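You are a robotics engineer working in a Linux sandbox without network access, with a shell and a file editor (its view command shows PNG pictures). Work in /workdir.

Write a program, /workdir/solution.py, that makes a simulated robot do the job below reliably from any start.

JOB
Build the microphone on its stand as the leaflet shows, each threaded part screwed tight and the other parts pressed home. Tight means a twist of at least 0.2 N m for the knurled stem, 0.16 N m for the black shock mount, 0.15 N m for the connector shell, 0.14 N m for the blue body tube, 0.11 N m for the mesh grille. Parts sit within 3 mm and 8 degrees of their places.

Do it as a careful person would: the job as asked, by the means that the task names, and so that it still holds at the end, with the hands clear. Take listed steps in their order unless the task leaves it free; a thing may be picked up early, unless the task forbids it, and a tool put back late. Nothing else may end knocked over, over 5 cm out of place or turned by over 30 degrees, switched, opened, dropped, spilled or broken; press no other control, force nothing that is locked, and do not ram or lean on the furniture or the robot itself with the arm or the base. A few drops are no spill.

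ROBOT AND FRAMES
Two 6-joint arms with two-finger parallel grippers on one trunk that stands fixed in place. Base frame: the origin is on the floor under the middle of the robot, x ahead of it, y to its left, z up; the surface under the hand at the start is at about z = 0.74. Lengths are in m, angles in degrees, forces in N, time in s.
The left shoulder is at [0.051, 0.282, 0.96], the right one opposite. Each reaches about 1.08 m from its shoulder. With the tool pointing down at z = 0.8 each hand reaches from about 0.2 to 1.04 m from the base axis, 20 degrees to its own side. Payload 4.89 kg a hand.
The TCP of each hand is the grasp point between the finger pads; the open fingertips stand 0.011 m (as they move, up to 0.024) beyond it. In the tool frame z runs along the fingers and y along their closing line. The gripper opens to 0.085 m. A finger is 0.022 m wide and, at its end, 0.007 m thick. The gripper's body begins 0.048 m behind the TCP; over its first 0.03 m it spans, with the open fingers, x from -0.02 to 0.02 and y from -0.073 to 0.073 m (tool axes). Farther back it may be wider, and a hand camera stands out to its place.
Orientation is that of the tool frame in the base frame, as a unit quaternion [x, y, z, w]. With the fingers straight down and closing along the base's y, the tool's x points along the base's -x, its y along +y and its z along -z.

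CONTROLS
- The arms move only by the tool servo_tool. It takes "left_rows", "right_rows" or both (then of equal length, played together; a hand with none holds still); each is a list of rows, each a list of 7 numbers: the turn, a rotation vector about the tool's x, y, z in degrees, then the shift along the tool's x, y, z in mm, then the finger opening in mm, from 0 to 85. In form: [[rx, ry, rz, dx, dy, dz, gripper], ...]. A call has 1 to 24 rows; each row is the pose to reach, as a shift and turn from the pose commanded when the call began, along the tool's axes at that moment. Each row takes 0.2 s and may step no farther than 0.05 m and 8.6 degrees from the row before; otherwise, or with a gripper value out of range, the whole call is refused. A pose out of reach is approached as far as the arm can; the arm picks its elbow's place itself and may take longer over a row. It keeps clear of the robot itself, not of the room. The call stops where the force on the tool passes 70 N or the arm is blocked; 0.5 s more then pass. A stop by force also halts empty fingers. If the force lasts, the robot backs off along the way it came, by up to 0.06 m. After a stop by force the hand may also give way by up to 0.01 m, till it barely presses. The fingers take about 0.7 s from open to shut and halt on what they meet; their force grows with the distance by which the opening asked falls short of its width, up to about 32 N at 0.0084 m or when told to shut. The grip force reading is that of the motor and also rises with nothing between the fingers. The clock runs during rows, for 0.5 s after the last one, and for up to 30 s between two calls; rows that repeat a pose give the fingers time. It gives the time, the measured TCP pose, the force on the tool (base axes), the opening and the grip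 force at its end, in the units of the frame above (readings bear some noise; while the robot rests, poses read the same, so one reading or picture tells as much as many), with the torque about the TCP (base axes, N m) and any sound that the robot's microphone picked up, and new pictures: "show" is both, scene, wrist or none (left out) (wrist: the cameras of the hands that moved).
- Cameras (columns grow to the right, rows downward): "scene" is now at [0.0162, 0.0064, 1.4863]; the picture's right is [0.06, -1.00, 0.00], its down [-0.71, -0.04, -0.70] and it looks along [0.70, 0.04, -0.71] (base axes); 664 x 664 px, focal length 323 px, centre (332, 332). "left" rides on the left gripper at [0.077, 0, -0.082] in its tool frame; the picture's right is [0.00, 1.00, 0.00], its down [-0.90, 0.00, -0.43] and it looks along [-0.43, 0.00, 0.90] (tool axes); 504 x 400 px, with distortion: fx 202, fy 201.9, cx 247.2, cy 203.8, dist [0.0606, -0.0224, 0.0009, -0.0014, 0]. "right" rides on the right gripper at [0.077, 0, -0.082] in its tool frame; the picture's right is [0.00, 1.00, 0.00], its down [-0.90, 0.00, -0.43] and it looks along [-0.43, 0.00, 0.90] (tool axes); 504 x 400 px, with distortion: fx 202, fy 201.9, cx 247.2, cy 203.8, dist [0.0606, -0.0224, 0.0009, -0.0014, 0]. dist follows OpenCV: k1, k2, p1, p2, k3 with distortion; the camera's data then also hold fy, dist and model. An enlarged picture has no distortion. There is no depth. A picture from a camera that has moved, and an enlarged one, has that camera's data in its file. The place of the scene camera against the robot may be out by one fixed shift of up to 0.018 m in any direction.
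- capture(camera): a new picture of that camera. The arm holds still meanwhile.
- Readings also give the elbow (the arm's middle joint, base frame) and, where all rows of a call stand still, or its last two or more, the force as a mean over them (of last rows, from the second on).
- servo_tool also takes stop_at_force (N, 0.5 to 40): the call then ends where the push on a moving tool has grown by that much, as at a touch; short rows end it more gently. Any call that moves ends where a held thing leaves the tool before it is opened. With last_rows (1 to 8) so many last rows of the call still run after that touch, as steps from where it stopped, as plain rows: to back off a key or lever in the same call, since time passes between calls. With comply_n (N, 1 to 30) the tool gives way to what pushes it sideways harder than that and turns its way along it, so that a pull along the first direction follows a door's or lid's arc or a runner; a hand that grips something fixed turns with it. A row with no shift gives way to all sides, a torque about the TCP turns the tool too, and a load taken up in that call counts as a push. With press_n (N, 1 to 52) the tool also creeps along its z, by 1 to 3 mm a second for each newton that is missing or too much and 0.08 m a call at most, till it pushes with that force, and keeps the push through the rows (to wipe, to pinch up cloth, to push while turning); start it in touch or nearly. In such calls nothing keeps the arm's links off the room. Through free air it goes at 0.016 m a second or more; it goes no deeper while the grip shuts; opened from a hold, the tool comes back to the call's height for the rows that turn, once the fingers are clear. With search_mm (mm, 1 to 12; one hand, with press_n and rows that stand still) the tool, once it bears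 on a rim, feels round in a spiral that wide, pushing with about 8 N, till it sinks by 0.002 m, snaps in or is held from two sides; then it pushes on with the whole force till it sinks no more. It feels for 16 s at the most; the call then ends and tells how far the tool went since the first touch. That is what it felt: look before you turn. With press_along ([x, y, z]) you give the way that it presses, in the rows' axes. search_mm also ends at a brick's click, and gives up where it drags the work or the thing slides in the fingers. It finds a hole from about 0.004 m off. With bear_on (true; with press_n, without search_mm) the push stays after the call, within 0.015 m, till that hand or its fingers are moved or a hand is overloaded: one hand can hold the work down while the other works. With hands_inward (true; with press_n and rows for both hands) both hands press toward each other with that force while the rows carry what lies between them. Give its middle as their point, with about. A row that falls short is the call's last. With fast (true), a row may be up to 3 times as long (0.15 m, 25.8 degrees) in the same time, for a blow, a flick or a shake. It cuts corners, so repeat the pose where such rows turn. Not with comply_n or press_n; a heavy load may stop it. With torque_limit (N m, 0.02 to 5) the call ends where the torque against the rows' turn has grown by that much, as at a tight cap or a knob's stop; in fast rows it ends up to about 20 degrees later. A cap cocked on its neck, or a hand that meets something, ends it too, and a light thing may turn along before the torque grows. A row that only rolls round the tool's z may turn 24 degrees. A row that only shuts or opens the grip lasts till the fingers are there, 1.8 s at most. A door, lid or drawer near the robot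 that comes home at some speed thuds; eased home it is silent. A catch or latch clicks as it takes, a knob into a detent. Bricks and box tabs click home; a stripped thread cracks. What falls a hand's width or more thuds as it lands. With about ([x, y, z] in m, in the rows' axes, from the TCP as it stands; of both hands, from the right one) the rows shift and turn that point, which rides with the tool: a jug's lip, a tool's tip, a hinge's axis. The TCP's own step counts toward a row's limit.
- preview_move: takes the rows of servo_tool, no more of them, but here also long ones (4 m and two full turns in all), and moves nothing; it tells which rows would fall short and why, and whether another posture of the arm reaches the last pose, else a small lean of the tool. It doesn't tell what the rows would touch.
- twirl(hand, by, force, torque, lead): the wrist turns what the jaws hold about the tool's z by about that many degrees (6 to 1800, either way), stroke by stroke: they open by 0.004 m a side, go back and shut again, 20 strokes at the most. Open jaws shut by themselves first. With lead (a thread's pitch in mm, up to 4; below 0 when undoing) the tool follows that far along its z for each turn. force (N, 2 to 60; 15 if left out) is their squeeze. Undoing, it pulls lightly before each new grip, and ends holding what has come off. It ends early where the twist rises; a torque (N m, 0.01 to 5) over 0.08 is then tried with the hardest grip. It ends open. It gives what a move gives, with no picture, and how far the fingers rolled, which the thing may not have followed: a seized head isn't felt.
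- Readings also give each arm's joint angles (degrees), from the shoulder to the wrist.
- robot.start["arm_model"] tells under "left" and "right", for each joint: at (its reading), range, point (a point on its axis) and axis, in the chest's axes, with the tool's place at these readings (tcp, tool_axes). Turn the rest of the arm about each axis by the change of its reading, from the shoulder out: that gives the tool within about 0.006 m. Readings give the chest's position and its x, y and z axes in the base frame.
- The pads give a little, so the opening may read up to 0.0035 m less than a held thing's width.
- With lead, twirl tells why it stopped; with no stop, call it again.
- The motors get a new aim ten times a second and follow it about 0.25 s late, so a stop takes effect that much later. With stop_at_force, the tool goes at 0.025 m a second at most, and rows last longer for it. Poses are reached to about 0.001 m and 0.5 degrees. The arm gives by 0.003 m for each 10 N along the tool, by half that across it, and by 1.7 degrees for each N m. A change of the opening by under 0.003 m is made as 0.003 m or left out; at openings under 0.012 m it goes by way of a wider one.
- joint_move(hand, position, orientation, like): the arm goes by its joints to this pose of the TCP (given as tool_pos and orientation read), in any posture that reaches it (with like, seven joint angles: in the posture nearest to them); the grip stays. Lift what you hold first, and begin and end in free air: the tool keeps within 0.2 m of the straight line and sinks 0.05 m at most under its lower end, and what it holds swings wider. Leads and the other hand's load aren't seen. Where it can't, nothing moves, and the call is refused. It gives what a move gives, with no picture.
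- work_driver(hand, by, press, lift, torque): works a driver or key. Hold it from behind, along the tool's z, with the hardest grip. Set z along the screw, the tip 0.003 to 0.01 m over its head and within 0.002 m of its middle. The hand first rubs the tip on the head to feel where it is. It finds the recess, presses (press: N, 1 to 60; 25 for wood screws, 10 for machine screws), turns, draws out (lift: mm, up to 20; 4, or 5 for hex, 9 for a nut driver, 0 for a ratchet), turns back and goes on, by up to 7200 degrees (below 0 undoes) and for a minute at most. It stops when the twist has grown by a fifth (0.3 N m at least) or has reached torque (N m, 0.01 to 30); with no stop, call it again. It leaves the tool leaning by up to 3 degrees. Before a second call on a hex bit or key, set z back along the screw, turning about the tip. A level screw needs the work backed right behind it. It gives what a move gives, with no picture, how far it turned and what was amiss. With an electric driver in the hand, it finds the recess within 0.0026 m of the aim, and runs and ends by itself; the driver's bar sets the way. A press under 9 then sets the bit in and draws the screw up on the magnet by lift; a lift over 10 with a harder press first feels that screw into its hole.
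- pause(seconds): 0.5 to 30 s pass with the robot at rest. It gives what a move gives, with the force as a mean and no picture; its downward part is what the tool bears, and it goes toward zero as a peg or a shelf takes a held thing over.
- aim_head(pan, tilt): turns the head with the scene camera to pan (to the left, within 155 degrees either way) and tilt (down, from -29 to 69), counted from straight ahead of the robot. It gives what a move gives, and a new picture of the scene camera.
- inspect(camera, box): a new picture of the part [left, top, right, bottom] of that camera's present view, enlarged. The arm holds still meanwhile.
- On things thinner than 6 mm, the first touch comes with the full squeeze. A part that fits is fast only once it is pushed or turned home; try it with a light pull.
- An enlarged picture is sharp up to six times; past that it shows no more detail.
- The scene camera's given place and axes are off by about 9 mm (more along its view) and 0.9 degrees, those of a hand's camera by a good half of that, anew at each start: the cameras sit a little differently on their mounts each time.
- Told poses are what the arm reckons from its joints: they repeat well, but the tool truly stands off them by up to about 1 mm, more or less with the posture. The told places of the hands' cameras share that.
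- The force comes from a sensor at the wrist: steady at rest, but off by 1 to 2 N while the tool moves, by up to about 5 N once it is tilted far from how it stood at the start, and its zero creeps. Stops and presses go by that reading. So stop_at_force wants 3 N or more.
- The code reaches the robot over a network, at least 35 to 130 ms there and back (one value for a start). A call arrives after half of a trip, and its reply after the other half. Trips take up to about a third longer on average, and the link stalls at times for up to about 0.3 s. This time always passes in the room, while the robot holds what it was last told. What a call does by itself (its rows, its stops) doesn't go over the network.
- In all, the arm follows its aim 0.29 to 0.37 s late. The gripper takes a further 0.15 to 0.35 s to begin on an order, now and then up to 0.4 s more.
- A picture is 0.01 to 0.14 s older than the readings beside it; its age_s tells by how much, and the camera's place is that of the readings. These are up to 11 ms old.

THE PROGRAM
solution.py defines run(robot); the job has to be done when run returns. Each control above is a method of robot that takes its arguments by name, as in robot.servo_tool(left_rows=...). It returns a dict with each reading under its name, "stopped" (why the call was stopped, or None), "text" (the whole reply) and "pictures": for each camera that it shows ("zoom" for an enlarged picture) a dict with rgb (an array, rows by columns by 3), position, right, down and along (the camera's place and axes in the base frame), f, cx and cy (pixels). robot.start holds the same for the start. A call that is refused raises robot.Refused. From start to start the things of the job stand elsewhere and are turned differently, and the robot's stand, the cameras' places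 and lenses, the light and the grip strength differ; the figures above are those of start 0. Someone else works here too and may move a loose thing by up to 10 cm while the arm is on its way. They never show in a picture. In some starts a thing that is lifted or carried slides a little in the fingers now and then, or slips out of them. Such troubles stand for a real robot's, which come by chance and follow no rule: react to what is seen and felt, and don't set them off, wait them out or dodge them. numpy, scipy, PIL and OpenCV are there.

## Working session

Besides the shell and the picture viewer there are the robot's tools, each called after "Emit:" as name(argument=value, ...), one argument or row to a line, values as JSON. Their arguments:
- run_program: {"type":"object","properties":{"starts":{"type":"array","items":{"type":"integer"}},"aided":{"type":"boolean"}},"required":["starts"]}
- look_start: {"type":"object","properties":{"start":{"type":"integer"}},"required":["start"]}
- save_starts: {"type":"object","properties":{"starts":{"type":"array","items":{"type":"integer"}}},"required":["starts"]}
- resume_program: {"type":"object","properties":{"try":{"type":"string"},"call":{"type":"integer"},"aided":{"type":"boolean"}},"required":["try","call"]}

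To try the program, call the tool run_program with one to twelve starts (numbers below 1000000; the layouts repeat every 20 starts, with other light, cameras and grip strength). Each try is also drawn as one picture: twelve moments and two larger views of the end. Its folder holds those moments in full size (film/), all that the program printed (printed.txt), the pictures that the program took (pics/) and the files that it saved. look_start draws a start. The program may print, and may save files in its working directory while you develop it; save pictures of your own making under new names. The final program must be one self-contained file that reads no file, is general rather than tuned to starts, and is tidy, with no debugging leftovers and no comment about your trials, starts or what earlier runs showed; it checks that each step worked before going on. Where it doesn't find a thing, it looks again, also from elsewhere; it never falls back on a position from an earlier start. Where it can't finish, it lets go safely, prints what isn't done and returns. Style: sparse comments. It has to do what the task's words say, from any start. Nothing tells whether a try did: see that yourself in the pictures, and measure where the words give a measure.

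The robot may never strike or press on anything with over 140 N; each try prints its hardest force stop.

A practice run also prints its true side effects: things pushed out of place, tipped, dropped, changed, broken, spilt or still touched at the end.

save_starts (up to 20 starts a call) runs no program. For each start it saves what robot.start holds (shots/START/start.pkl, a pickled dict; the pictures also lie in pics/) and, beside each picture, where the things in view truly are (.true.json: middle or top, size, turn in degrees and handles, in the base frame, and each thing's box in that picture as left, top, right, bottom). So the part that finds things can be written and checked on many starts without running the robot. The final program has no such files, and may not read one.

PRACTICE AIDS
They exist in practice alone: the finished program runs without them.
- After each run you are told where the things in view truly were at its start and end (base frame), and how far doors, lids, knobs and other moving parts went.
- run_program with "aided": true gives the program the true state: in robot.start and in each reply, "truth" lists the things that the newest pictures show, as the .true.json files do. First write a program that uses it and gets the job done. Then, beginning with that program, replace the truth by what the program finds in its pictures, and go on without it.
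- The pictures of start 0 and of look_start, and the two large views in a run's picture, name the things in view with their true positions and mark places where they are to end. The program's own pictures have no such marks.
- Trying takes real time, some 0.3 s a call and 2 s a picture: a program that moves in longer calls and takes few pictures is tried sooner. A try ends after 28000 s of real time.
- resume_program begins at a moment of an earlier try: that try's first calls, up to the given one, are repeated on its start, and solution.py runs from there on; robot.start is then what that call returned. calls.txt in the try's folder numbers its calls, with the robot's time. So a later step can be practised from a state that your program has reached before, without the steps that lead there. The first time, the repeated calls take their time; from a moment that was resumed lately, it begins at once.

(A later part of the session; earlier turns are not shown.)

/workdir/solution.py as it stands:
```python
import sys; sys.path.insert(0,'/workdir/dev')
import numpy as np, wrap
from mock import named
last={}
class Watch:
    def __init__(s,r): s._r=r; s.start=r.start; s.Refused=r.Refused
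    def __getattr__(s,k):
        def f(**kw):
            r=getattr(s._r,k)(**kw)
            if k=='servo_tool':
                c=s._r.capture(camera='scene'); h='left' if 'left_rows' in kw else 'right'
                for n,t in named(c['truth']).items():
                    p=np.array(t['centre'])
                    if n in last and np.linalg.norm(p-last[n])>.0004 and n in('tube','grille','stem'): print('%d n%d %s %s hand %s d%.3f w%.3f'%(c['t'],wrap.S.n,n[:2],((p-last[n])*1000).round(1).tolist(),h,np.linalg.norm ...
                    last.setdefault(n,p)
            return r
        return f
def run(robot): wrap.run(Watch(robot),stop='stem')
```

```bash
cd /workdir; cat src/i_job.py; cat dev/ed.py build.py
```

```text
# ---------------------------------------------------------------- the job

# Heights of the part's bottom over the board in mm: when home, when set on loosely, and when it misses and
# meets the rim. Then the grasp from above: closing line, width and fingertip height in mm. Then the push that
# gets it to enter and the one that gets it home (N), or the twist that makes it tight (N m).
Joint = namedtuple("Joint", "name seat rest rim line width tips nudge push twist keyed", defaults=(0, 0, 0, False))
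JOINTS = [
    Joint("damper", 20.5, 20.5, 41, None, 42, 1.8, nudge=8, push=14),
    Joint("stem", 30, 33, 41, None, 26, 7, twist=0.27),
    Joint("mount", 58, 61, 68, None, 55, 21, twist=0.3),
    Joint("shell", 73, 76, 89, None, 48, 16, twist=0.6),
    Joint("transformer", 108, 117, 117, None, 34, 3, nudge=20, push=26, keyed=True),
    Joint("circuit board", 124, 133, 133, EY, 2, 35, nudge=20, push=26, keyed=True),
    Joint("tube", 101, 104, 108, None, 47.8, 58, twist=0.4),
    Joint("deck", 182, 184, 188, None, 22, 9.8, push=26),
    Joint("capsule", 202, 211, 211, EY, 9, 18, nudge=13, push=20, keyed=True),
    Joint("grille", 181, 184, 190.5, None, 50.3, 45, twist=0.26),
    Joint("pop screen", 22.5, 24, 37, EY, 11.6, 228, push=20, keyed=True),
]
SQUEEZE = 0.011
LEAD = 1.0


class Job:
    def __init__(self, robot):
        self.robot, self.world, self.todo = robot, World(robot), list(JOINTS)

    def do(self):
        self.world.begin()
        while self.todo:
            self.insist(self.todo[0])
            self.todo.pop(0)

    def insist(self, joint):
        for attempt in range(9):
            try:
                if attempt:
                    self.let_go()
                    self.world.survey()
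                return self.build_in(joint)
            except Trouble as trouble:
                print(f"{joint.name}: {trouble}")
        raise Trouble(f"the {joint.name} would not go in")

    def seat(self, joint, height=None):
        aside = -SOCKET if joint.name == "pop screen" else 0
        return self.world.stack.T @ pose(np.array([0, aside, joint.seat if height is None else height]) * MM)

    def over_seat(self, joint, T):
        """How far a pose of the part lies beside its seat, and above it."""
        offset = pos(T) - pos(self.seat(joint))
        return norm(offset[:2]), offset[2]

    def build_in(self, joint):
        world, part = self.world, self.world.things[joint.name]
        hand, grasp = self.prepare(joint, part)
        self.take(hand, part, grasp)
        beside, above = self.over_seat(joint, hand.pose @ hand.hold)
        if beside > 2 * MM or above > entry(joint):
            self.lift(hand)
            self.mate(hand, joint)
        if joint.twist:
            self.screw(hand, joint)
        else:
            self.push_home(hand, joint)
        self.release(hand, part, self.seat(joint, joint.rest))
        self.verify(hand, joint, part)
        world.stack.add(part.name, inv(world.stack.T) @ self.seat(joint))
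        del world.things[part.name]

    def prepare(self, joint, part):
        """Gets the part to stand where it can be taken from above; returns the hand and the grasp."""
        world, turned = self.world, not joint.keyed
        for _ in range(24):
            if world.stack.T is None:
                raise Trouble("the foot is nowhere to be seen")
            if part.T is None:
                part.T = self.seat(joint, joint.rest)
            hand, grasp = self.from_above(joint, part)
            if hand is None and part.seen_by is None:
                self.sight_part(world.hands_for(part.centre())[0], part)
            elif hand is None:
                move = next_move(world, part)
                if move.thing.seen_by is move.hand:
                    self.shift(move)
                else:
                    world.sight(move.hand, move.thing)
            elif not turned:
                world.sight_foot(hand)
                turned, world.stack.seen_by = True, None
            elif world.stack.seen_by is not hand:
                point = pos(self.seat(joint, joint.rim))
                world.sight_stack(hand, world.look(hand, point, 0.05))
            elif part.seen_by is not hand:
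                self.sight_part(hand, part)
            else:
                return hand, grasp
        raise Trouble(f"the {part.name} can't be got ready")

    def sight_part(self, hand, part):
        if self.world.on_stack(part) or (part.name == "pop screen" and part.tilt < 20):
            self.sight_upright(hand, part)
        else:
            self.world.sight(hand, part)

    def sight_upright(self, hand, part):
        """Measures a part that sticks in something; returns the views."""
        world, others = self.world, self.world.placed(part)
        top = part.hull[:, 2].max()
        radius = min(part.reach, 0.05)
        point = apply(part.T, EZ[None] * max(top - radius, top / 2))[0]
        views = world.look(hand, point, radius + 0.025, 2, 0.05 + min(radius, top / 2), part)
        shifts = np.concatenate([grid(0.008, 0.008, 2 * MM) + EZ * z * MM for z in range(-8, 13, 2)])
        search(views, part, part.T[None], shifts, 2 * MM, others, grain=int(part.reach / radius * 12))
        for span in (4 * MM, 2 * MM, MM):
            match = fit(views, part, [3, 3, 3, 3, 3, 3], span, others)
        if np.mean(match) < 0.25:
            part.lose()
        part.seen_by = hand
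        return views

    def from_above(self, joint, part):
        """A hand and an upright grasp that serve both to take the part and to set it in."""
        if part.tilt < 20:
            spins = np.arange(0, 360, 15.0) if joint.line is None else np.array([0, 180.0])
            T = pose(EZ * (joint.tips * MM + fingertip(joint.width * MM)), turn(EZ, spins) @ DOWN)
            ignore = (self.world.stack,) * bool(self.world.on_stack(part))
            for hand in self.world.hands_for(part.centre()):
                for grasp in feasible(hand, part, [(T, joint.width * MM, 0)], ignore):
                    if self.seat_for(hand, joint, inv(grasp.T)) is not None:
                        return hand, grasp
        return None, None

    def seat_for(self, hand, joint, hold):
        """The part's seat, turned so that the hand has the most room there."""
        seats = self.seat(joint) @ pose(R=turn(EZ, np.arange(0, 360, 180.0 if joint.keyed else 15.0)))
        tools, ignore = seats @ inv(hold), (self.world.stack, self.world.things[joint.name])
        moves = [tools, shifted(tools, EZ * 0.05)]
        moves += [tools @ pose(R=turn(EZ, roll)) for roll in range(-60, 121, 30) if joint.twist]
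        held, hand.held = hand.held, None
        room = np.min([hand.clearance(T, min(joint.width * MM + 0.02, WIDEST), ignore) for T in moves], axis=0)
        hand.held = held
        wrist = hand.chain.inverse(tools)[0][:, 5]
        costs = hand.effort(tools) - 200 * np.minimum(room, 0.012) + 5 * (np.abs(wrist + 25) > 55) * bool(joint.twist)
        return seats[np.where(room > 0, costs, np.inf).argmin()] if room.max() > 0 else None

    def take(self, hand, part, grasp):
        T = part.T @ grasp.T
        hand.travel(T @ pose([0, 0, -APPROACH]), grasp.opening)
        hand.settle(hand.aim)
        part.seen_by = None
        if hand.feel(T, 4 * MM) and gap(hand.pose, T)[0] > 2.5 * MM:
            raise Trouble(f"something is in the way of the fingers at the {part.name}")
        hand.rest()
        hold = inv(hand.pose) @ part.T
        hand.grip(grasp.width - SQUEEZE)
        if not -6 * MM < hand.width - grasp.width < 2.5 * MM:
            raise Trouble(f"the fingers did not get hold of the {part.name}")
        hand.held, hand.hold, part.T = part, squared(hold, inv(grasp.T), part), None
        hand.sight = self.see_hold(hand, hand.hold)[0]
        ray, off = part.centre(hand.hold) - pos(CAMERA), part.centre(hand.sight) - part.centre(hand.hold)
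        if norm(np.cross(off, unit(ray))) > 2.5 * MM:
            hand.held, part.T = None, hand.pose @ hand.sight
            raise Trouble(f"the {part.name} has moved")

    def lift(self, hand):
        rise = 0.03
        if hand.feel(shifted(hand.aim, EZ * rise), 3 * MM, 12):
            raise Trouble(f"the {hand.held.name} doesn't come free")

    def see_hold(self, hand, start):
        """The held part's pose in the hand as the camera sees it, and how much better that matches than start."""
        part, others = hand.held, self.world.placed()
        view = hand.picture(part.centre(hand.pose @ hand.hold), min(part.reach + 0.015, 0.06))
        pads = hand.pose @ pose([0, 0, fingertip(hand.width) - 0.01])
        upright = angle_between(axis_of(hand.hold), -EZ) < 30 and angle_between(axis_of(pads), -EZ) < 10
        play = [FIXED if upright else 2, FIXED, 3, FIXED, 3, FIXED]
        part.T = hand.pose @ start
        before = fit([view], part, [FIXED] * 6, MM, others)[0]
        near = fit([view], part, play, 2.5 * MM, others, about=pads)[0], part.T
        turned = pads @ pose(R=turn(EY, np.arange(-24, 25, 4.0))) @ inv(pads) @ hand.pose @ start
        slides = np.array([(x, 0, z) for x in ([0] if upright else range(-12, 13, 2)) for z in range(-10, 21)])
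        search([view], part, turned, slides * MM @ rot(pads).T, MM, others)
        far = fit([view], part, play, 2.5 * MM, others, about=pads)[0], part.T
        match, T = far if far[0] > near[0] + 0.08 else near
        part.T = None
        return inv(hand.pose) @ T, match - before

    def check_hold(self, hand):
        """Takes note if the part has slid in the fingers, and tells by what angle."""
        seen, gain = self.see_hold(hand, hand.sight)
        distance, angle = gap(seen, hand.sight)
        if gain < 0.08 or (distance < MM and angle < 1.5):
            return 0
        hand.hold, hand.sight = seen @ inv(hand.sight) @ hand.hold, seen
        return angle

    def check_stack(self, hand):
        """Makes sure, with the part over it, that the stand hasn't been moved."""
        stack, T = self.world.stack, self.world.stack.T
        view = hand.picture(pos(T) + EZ * 0.03, 0.11)
        others = self.world.placed(stack) + hand.held.placed(hand.pose @ hand.hold)
        before = fit([view], stack, [FIXED] * 6, MM, others)[0]
        search([view], stack, T[None], grid(0.03, 0.03, 2 * MM), 2 * MM, others, grain=30)
        match = fit([view], stack, [3, 3, FIXED, FIXED, FIXED, 1], 3 * MM, others)[0]
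        moved, stack.T = gap(stack.T, T)[0], T
        if max(before, match) < 0.2 or (moved > 2.5 * MM and match > before + 0.08):
            raise Trouble("the stand has been moved")

    def shift(self, move):
        hand, thing = move.hand, move.thing
        thing.moves += abs(thing.tilt - angle_between(axis_of(move.goal), EZ)) < 45
        self.take(hand, thing, move.grasp)
        self.lift(hand)
        self.put_down(hand, move.goal)

    def put_down(self, hand, goal):
        hand.travel(shifted(goal @ inv(hand.hold), EZ * 0.025))
        self.check_hold(hand)
        T = goal @ inv(hand.hold)
        hand.line(shifted(T, EZ * 0.02))
        if not hand.feel(shifted(T, EZ * 3 * MM), 3 * MM):
            hand.feel(shifted(T, -EZ * 4 * MM), 0.7 * MM, 4)
        self.release(hand, hand.held, goal)

    def release(self, hand, part, T):
        hand.held = None
        hand.grip(max(hand.opening, hand.width + 0.012 * (hand.opening < hand.width - MM)))
        hand.rest(0.8)
        part.T, part.seen_by = T, None
        hand.line(hand.aim @ pose([0, 0, -APPROACH]), 0.008)

    def mate(self, hand, joint):
        """Brings the held part over its seat and feels for the way in: touch, rise, shift a little, touch again."""
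        seat = self.seat_for(hand, joint, hand.hold)
        if seat is None:
            raise Trouble("the hand has no room over the stand")
        rim = shifted(seat, EZ * (joint.rim - joint.seat) * MM)
        hand.travel(shifted(rim @ inv(hand.hold), EZ * 0.02))
        self.check_stack(hand)
        if self.check_hold(hand) > 2:
            raise Trouble("the part has turned in the fingers")
        if joint.name == "pop screen":
            self.see_blade(hand)
        X = rim @ inv(hand.hold)

        def where():
            return pos(hand.pose @ hand.hold) - pos(rim)

        hand.settle(shifted(X, EZ * 0.012))
        hand.rest()
        bias, field = where() * [1, 1, 0], grid(4 * MM, 4 * MM, 0.1 * MM)
        belief = 1 / (1 + (norm(field) / (0.8 * MM)) ** 2) ** 2
        if hand.feel(shifted(X, EZ * 3 * MM - bias), 2 * MM):
            raise Trouble("the part met something above its place")
        for count in range(30):
            guess = field[ndimage.gaussian_filter(belief.reshape(81, 81), 3).argmax()]
            T = shifted(X, guess - bias + EZ * 1.5 * MM)
            hand.servo([shifted(hand.aim, EZ * max(0, pos(T)[2] - pos(hand.aim)[2])),
                        shifted(T, np.array([1.5, -1.5, 1]) * MM), T])
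            depth = (joint.rim - joint.seat) * MM - entry(joint)
            hand.touch(-EZ * (depth + 3 * MM), 0.3 * MM, 3.5)
            landed = where()
            if landed[2] > -depth and joint.nudge:
                hand.press(joint.nudge * (1 + count / 40))
            if where()[2] < -depth and self.check_hold(hand) > 4:
                raise Trouble("the part has turned in the fingers")
            if where()[2] < -depth:
                return
            bias += (landed - guess) * [1, 1, 0] / (count + 2)
            belief *= 1 - 0.9 / (1 + np.exp(np.minimum((norm((field - landed)[:, :2]) / MM - 0.4) / 0.05, 50)))
        raise Trouble("the part found no way in")

    def see_blade(self, hand):
        """Measures the far end of the pop screen together with the socket under it."""
        pop, stack = hand.held, self.world.stack
        view = hand.picture(pos(hand.pose @ hand.hold), 0.05)
        pop.T = hand.pose @ hand.hold
        for span in (6 * MM, 3 * MM, 1.5 * MM):
            fit([view], pop, [FIXED, FIXED, FIXED, 1, 1, FIXED], span, self.world.placed(pop), about=hand.pose)
        known = stack.T
        for span in (3 * MM, 1.5 * MM):
            fit([view], stack, [1, 1, FIXED, FIXED, FIXED, FIXED], span, self.world.placed(stack))
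        hand.hold = inv(hand.pose) @ shifted(pop.T, pos(known) - pos(stack.T))
        pop.T, stack.T = None, known

    def above_seat(self, hand, joint):
        return self.over_seat(joint, hand.pose @ hand.hold)[1]

    def push_home(self, hand, joint):
        hand.feel(shifted(hand.aim, -EZ * (self.above_seat(hand, joint) + MM)), MM)
        for force in (joint.push, joint.push + 8):
            hand.press(force, 10)
            if self.above_seat(hand, joint) < MM:
                break

    def screw(self, hand, joint):
        hand.feel(shifted(hand.aim, -EZ * max(self.above_seat(hand, joint) - MM, MM)), 0.7 * MM, 4)
        start, hand.held, turned = hand.pose, None, 0
        for _ in range(6):
            hand.reply = self.robot.twirl(hand=hand.name, by=720, force=10, torque=0.08, lead=LEAD)
            hand.aim, hand.opening = hand.pose, hand.width
            rolled = abs(hand.reply["fingers rolled"])
            turned += rolled
            if hand.reply["stopped"] and "twist" not in hand.reply["stopped"]:
                raise Trouble(f"the part is not between the fingers: {hand.reply['stopped']}")
            if hand.reply["stopped"] and (turned > 900 or rolled < 60):
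                break
        hand.line(pose(pos(hand.aim), rot(start)))
        hand.grip(joint.width * MM - SQUEEZE)
        firm = 0
        for _ in range(10):
            before = hand.pose
            stopped = hand.servo(hand.aim @ pose(R=turn(EZ, np.arange(1, 17.0))), torque_limit=joint.twist)
            firm = firm + 1 if stopped and gap(before, hand.pose)[1] < 2 + 4 * joint.twist else 0
            if firm == 2:
                return
        self.release(hand, self.world.things[joint.name], self.seat(joint, joint.rest))
        raise Trouble("the thread did not get tight")

    def verify(self, hand, joint, part):
        part.T = self.seat(joint)
        views = self.sight_upright(hand, part)
        beside, above = self.over_seat(joint, part.T)
        if beside > 2.5 * MM or not -2.5 * MM < above < 1.5 * MM or part.tilt > 4:
            raise Trouble(f"it sits {beside / MM:.1f} mm beside and {above / MM:.1f} mm above its place")
        self.world.stack.seen_by = None

    def let_go(self):
        """Puts down what a hand holds and gets the fingers clear."""
        for hand in self.world.hands:
            if hand.held is not None:
                self.lift(hand)
                part = hand.held
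                part.T = hand.pose @ hand.hold
                grasp = Grasp(inv(hand.hold), hand.width, hand.width + 0.012, 0)
                hand.held = None
                moves = [plan_move(hand, part, tilt, [grasp]) for tilt in (0, *STANCES[part.name])]
                hand.held, part.T = part, None
                goal = next((move.goal for move in moves if move), None)
                if goal is None:
                    raise Trouble(f"there is no place to put the {part.name} down")
                self.put_down(hand, goal)
            elif gap(hand.aim, hand.home)[0] > 0.01 and hand.clearance(hand.aim[None])[0] < 0.01:
                hand.grip(hand.width + 0.008)
                hand.feel(hand.aim @ pose([0, 0, -APPROACH]), 4 * MM, 10)


def entry(joint):
    """The height over its seat below which a part has surely entered."""
    gap_to_rest = joint.rim - (joint.seat if joint.nudge else joint.rest)
    return (joint.rim - joint.seat - min(gap_to_rest / 2, 3)) * MM


def squared(hold, planned, part):
    """The part's pose in the hand once the pads have centred it."""
    if len(GRIPS[part.name]) and GRIPS[part.name][0][0] is None and abs(axis_of(planned)[1]) < 0.5:
        R = swing(axis_of(hold), axis_of(hold) * [1, 0, 1]) @ rot(hold)
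    else:
        line = EY @ rot(planned)
        R = swing(rot(hold) @ line, EY) @ rot(hold)
    contact = apply(inv(planned), np.array([[0, 0, fingertip(0.03) - 0.008]]))[0]
    p = apply(hold, contact[None])[0] * [1, 0, 1]
    return pose(p - R @ contact, R)


def run(robot):
    job = Job(robot)
    try:
        job.do()
    except (Trouble, robot.Refused) as trouble:
        print(f"Stopped: {trouble}. Not built in: {', '.join(joint.name for joint in job.todo)}.")
    try:
        job.let_go()
        for hand in job.world.hands:
            hand.park()
    except (Trouble, robot.Refused) as trouble:
        print(f"The hands are not clear: {trouble}.")
def sub(f,a,b,cnt=1):
    f='/workdir/'+f; s=open(f).read(); assert a in s,(f,a); open(f,'w').write(s.replace(a,b,cnt))
def cut(f,a,b,new):
    f='/workdir/'+f; s=open(f).read(); i=s.index(a); j=s.index(b,i) if b else len(s); open(f,'w').write(s[:i]+new+s[j:])
import glob,sys
text='\n\n'.join(open(f).read().strip('\n')+'\n' for f in sorted(glob.glob('/workdir/src/*.py')))
open('/workdir/dev/full.py','w').write(text)
if 'final' in sys.argv: open('/workdir/solution.py','w').write(text)
```

```bash
cd /workdir; cat dev/t_feat.py; echo ------; cat dev/t_crop.py; echo -----; cat dev/mock.py; echo ----; cat dev/vt.py; echo ---; cat dev/t_close.py; ls dev; ls runs | tr '\n' ' '
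```

```text
from t_crop import *
NAMES=list(STANCES)[2:]
def ring(view,th,T,margins=(.003,.006,.009)):
    uv=view.project(apply(T,th.hull)); ways=turn(EZ,np.arange(0,360,10.))[:,:2,0]
    outline=uv[(uv@ways.T).argmax(axis=0)]
    outline=np.vstack([outline+s*(np.roll(outline,-1,0)-outline) for s in (0,.33,.67)]); ways=np.tile(ways,(3,1))
    return np.vstack([outline+ways*m/view.pixel(th.centre(T)) for m in margins])
def feats(view,th,others,m):
    T=th.T; cell=max(2,round(MM/view.pixel(th.centre()))); maps=view.maps(cell)
    sources=th.placed(T)+[(mark,T) for mark in MARKS.get(th.name,[])]
    P,n,count=view.edges(th,T,th.reach/16,others,sources); vis=min(1,len(n)/(.5*count+1))
    el=view.lookup(cell,direction_bin(n),P)[0]
    cross=view.lookup(cell,(direction_bin(n)+4)%8,P)[0]
    S,col=view.surface(th,T,16); seen=first_hit(others,pos(view.T),S-pos(view.T))[0]>1
    ec=view.lookup(cell,BINS+col[seen],S[seen])[0]
    at=lambda uv:maps[:,np.clip(uv[:,1]/cell+.5,0,maps.shape[1]-1).astype(int),np.clip(uv[:,0]/cell+.5,0,maps.shape[2]-1).astype(int)]
    R=at(ring(view,th,T)); I=at(view.project(S[seen])) if seen.any() else R
    share=np.bincount(col,minlength=len(COLOURS))/len(col)
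    return dict(el=el,cross=cross,ec=ec,m=m,vis=vis,re=R[:BINS].max(0).mean(),rm=R[:BINS].mean(),rb=R[BINS:BINS+3].max(0).mean(),rs=share@R[BINS:].mean(1),ib=I[BINS:BINS+3].max(0).mean())
def cands(views,th,tilts,places,others,count):
    starts=th.stances(tilts,12); lift=th.centre(starts).mean(0)
    own=np.abs([v.project(places+lift)/v.size-.5 for v in views]).max(-1).argmin(0); S=np.full(len(places),-1.)
    for k,v in enumerate(views):
        ok=np.flatnonzero(own==k); ok=ok[np.isinf(first_hit(v.blockers+others,pos(v.T),places[ok]+lift-pos(v.T))[0])]
        S[ok]=rate(v,th,starts,places[ok],STEP).max(0)
    for rank in range(count):
        j=S.argmax(); c=S[j]; S[norm(places-places[j])<.012]=-1; v=views[own[j]]
        search([v],th,th.stances(tilts,6),places[j]+grid(.006,.006,.002),.002,others)
        for span in (.003,.0015): m=fit([v],th,FLAT,span,others)[0]
        yield dict(feats(v,th,v.blockers+others,m),c=c,rank=rank,p=th.centre(),T=th.T,view=own[j])
if __name__=='__main__':
  rows=[]
  for s in map(int,sys.argv[2:]):
    V,T,b,f,pop=cached(s); places=apply(b.T,grid(.48,.285,.004)); loc=np.abs(apply(inv(b.T),places)); places[:,2]=np.where((loc[:,0]<.404)&(loc[:,1]<.269),BOARD,TABLE)
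    others=f.placed()+pop.placed()+b.placed()[1:]
    for n in NAMES:
        th=Thing(n); pl=places
        for so in [so.at(x.T) for x in (f,pop) for so in x.solids]+[so.at(b.T) for so in b.solids[1:]]: pl=pl[so.distance(pl+EZ*.01)>.35*np.ptp(th.hull,axis=0).min()]
        for kind,tilts in enumerate((STANCES[n][:1],STANCES[n][1:])):
            for r in cands(V[1:],th,tilts,pl,others,8 if kind==0 else 3):
                d={k:norm((r['p']-t['centre'])[:2]) for k,t in T.items() if t and k in NAMES}; near=min(d,key=d.get)
                rows.append(dict(r,s=s,n=n,kind=kind,d=d.get(n,9),on=near if d[near]<.04 else None))
  pickle.dump(rows,open(sys.argv[1],'wb'))
------
from t_parts import *
import os
def cached(s):
    f=f'/tmp/prep{s}.pkl'
    if not os.path.exists(f):
        V,T,b,ft,pop,m=prep(s); pickle.dump((V[0].eye.fix,V[0].eye.mat,b.T,ft.T,pop.T),open(f,'wb'))
    fix,mat,bT,fT,pT=pickle.load(open(f,'rb')); L,T=load(s); eye=Eye(); eye.fix,eye.mat=fix,mat
    b,ft,pop=Thing('bench'),Thing('foot'),Thing('pop screen'); b.T,ft.T,pop.T=bT,fT,pT
    return [mkview(p,eye) for p in L[:7]],T,b,ft,pop
if __name__=='__main__':
  ims={}
  for s in SETS[:12]:
    V,T,b,f,pop=cached(s)
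    for n in sys.argv[1].split(','):
        t=T[n]
        if not t: ims[n,s]=np.zeros((160,160,3),np.uint8); continue
        c=np.array(t['centre']); v=min(V[1:],key=lambda v:np.abs(v.project(c)/v.size-.5).max())
        w=int(max(t['size'])*1.7/v.pixel(c)); im=cv2.getRectSubPix(v.raw,(w,w),tuple(v.project(c))); im=cv2.resize(im,(160,160),interpolation=cv2.INTER_CUBIC)
        cv2.putText(im,str(s),(2,12),0,.45,(255,255,0)); ims[n,s]=im
  sheet([ims[k] for k in sorted(ims)],6)
-----
from vt import *
KEYS={'foot':'foot','damper':'damper','stem':'stem','mount':'mount','shell':'shell','transformer':'transformer','circuit board':'circuit','tube':'tube','deck':'deck','capsule':'gold','grille':'grille','pop screen':'pop','bench':'work board'}
def named(things): return {k:t for k,v in KEYS.items() for t in things if v in t['name']}
class Mock:
    def __init__(s,n): s.start=pickle.load(open(f'/workdir/shots/{n}/start.pkl','rb'))
def mock(n):
    W=World(Mock(n)); T={}
    for f in glob.glob(f'/workdir/shots/{n}/pics/*.true.json'): T.update(named(json.load(open(f))['things']))
    for s in SETS:
        if s%20==n: T={**{k:v for k,v in pickle.load(open(f'/workdir/data/{s}.pkl','rb'))[1].items() if v},**T}
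    for k,o in OLD.items():
        if k not in T and o in T: T[k]=T[o]
    W.bench.T=pose([*T['bench']['centre'][:2],BOARD],turn(EZ,T['bench']['yaw']))
    for k,th in W.things.items():
        if k=='pop screen': th.T=W.bench.T@pose([*HOLDER*MM,.002]); continue
        if k not in T: print('  no truth',k); continue
        t=T[k]; tilt=STANCES[k][0]
        yaw=t['yaw']+(90 if k in('stem','tube','grille') else 0)
        th.T=shifted(th.resting(tilt,[yaw])[0],[*t['centre'][:2],BOARD])
    for h in W.hands: h.aim=h.home
    return W,T
if __name__=='__main__':
  for n in map(int,sys.argv[1:]):
    W,T=mock(n); line=[]; t0=time.time()
    for k in 'damper,stem,mount,shell,transformer,circuit board,tube,deck,capsule,grille'.split(','):
        th=W.things[k]
        if th.T is None: continue
        res='NONE'
        for i,h in enumerate(W.hands_for(th.centre())):
            opts=feasible(h,th,grasps(th))
            if th.tilt<5 and any(angle_between(axis_of(g.T),-EZ)<1 for g in opts): res='top'; break
            p=plan_move(h,th,0,opts)
            if p: res='up%d/%d'%(angle_between(axis_of(th.T@p[0].T),-EZ),p[0].cost*10); break
            p=plan_move(h,th,STANCES[k][0],opts)
            if p: res='MOVE%d'%(p[0].cost*10); break
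        if res!='top': line.append(k[:4]+' '+res+"'"*i)
        del W.things[k]; W.stack.add(k,pose([0,0,{'damper':20,'stem':30,'mount':58,'shell':73,'transformer':108,'circuit board':124,'tube':101,'deck':182,'capsule':202,'grille':181}[k]*MM]))
    print(n,' | '.join(line),'%.0fs'%(time.time()-t0),flush=True)
----
import sys,pickle,time,glob,json; sys.path.insert(0,'/workdir/dev')
from full import *
np.set_printoptions(precision=3,suppress=True,linewidth=200)
OLD={'circuit board':'pcb','pop screen':'pop','bench':'board'}
SETS=(100,102,107,201,203,204,205,206,208,209,211,214,217)
def load(s):
    L,T=pickle.load(open(f'/workdir/data/{s}.pkl','rb'))
    for p in L: p['rgb']=cv2.imdecode(p['png'],1)
    return L,{n:T.get(OLD.get(n,n)) for n in PIECES}
def fingers(tool,width):
    half,tip=width/2/MM,fingertip(width)/MM
    return [(Box('black',(26,18,70),(0,s*(half+8),tip-34)),tool) for s in (-1,1)]
def draw(view,models,others=(),gain=1.6,zoom=1):
    raw=getattr(view,'raw',view.rgb)
    im=np.clip(255*(raw/255.)**(1/gain),0,255).astype(np.uint8)
    im=cv2.resize(im,None,fx=zoom,fy=zoom,interpolation=cv2.INTER_CUBIC)
    for m in models:
        if m.T is None: continue
        px=view.pixel(m.centre()); P,n,_=view.edges(m,m.T,max(5*px/zoom,m.reach/100),view.blockers+list(others))
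        for u in view.project(P):
            u=(u+.5)*zoom-.5
            if np.abs(u).max()<5000: cv2.circle(im,tuple(np.round(u*16).astype(int)),10,(255,255,0),-1,cv2.LINE_AA,4)
    return im
def sheet(ims,cols,out='/tmp/m1.png'):
    h=max(i.shape[0] for i in ims); w=max(i.shape[1] for i in ims); rows=-(-len(ims)//cols)
    W=np.zeros((rows*h,cols*w,3),np.uint8)
    for k,i in enumerate(ims): W[k//cols*h:k//cols*h+i.shape[0],k%cols*w:k%cols*w+i.shape[1]]=i
    cv2.imwrite(out,W[...,::-1])
def mkview(p,eye):
    v=View(p,eye,fingers(p['tool'],p['width']) if p.get('tool') is not None else ()); v.raw=p['rgb']; return v
---
from vt import *
E=pickle.load(open('/workdir/data/eyes2.pkl','rb')); ims=[]
for s in (100,102,107):
    L,T=load(s); eyes={c:Eye() for c in ('left','right')}
    for c in eyes:
        eyes[c].fix=E[s,c]
    for n in PIECES:
        V=[mkview(p,eyes[p['cam']]) for p in L if p['tag']==OLD.get(n,n)]
        if not V or n=='foot': continue
        th=Thing(n); c=np.array([*T[n]['centre'][:2],BOARD]); t0=time.time()
        starts=th.stances(STANCES[n][:1],10); pl=c+[.004,-.005,0]+grid(.016,.016,.002)
        S=sum(rate(v,th,starts,pl,.002,v.blockers,12) for v in V)/len(V); out=[]
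        i=S.max(1).argmax()
        for i in [i]+([(i+18)%36] if len(starts)==36 else []):
            th.T=shifted(starts[i],pl[S[i].argmax()]); c0=S[i].max()
            for span in (.003,.0015): m=fit(V,th,[3,3,.3,1,1,5],span)
            e=np.mean([v.evidence(th,th.T,3,others=v.blockers,grain=16)[0] for v in V])
            out.append('c%.2f e%.2f m%.2f d%.1f'%(c0,e,m.mean(),norm((th.centre()-c)[:2])/MM))
            if len(out)==1 and n in sys.argv[1:]: ims+=[cv2.resize(draw(v,[th]),(315,250),interpolation=cv2.INTER_AREA) for v in V]
        print(s,'%-13s'%n,' | '.join(out),'%.1fs'%(time.time()-t0))
if ims: sheet(ims,4)
__pycache__
ba.py
base.py
collect.py
dims.py
ed.py
exp.py
full.py
mock.py
mont.py
pr.sh
t_bench.py
t_close.py
t_crop.py
t_dbg.py
t_ends.py
t_feat.py
t_find.py
t_lr.py
t_parts.py
tiles.py
vt.py
wrap.py
001_start0 003_start0 004_start0 005_start12 006_start18 007_start18 008_start18 009_start18 010_start18 011_start18 012_start18 013_start18 013_start3 014_start18 015_start18 016_start18 017_start18 018_start18 019_start18 020_start18 021_start18 022_start18 023_start18 024_start18 025_start18 026_start18 027_start18 028_start18 029_start18 030_start18 031_start18 032_start18 033_start18 034_start18 035_start18 036_start18 037_start100 037_start102 037_start104 037_start107 038_start201 038_start203 038_start204 038_start205 038_start206 038_start208 038_start209 038_start211 038_start214 038_start217 039_start18 040_start18 041_start0 041_start18 041_start5 041_start7 042_start12 042_start14 042_start25 042_start5 043_start25 043_start45 043_start5 
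```

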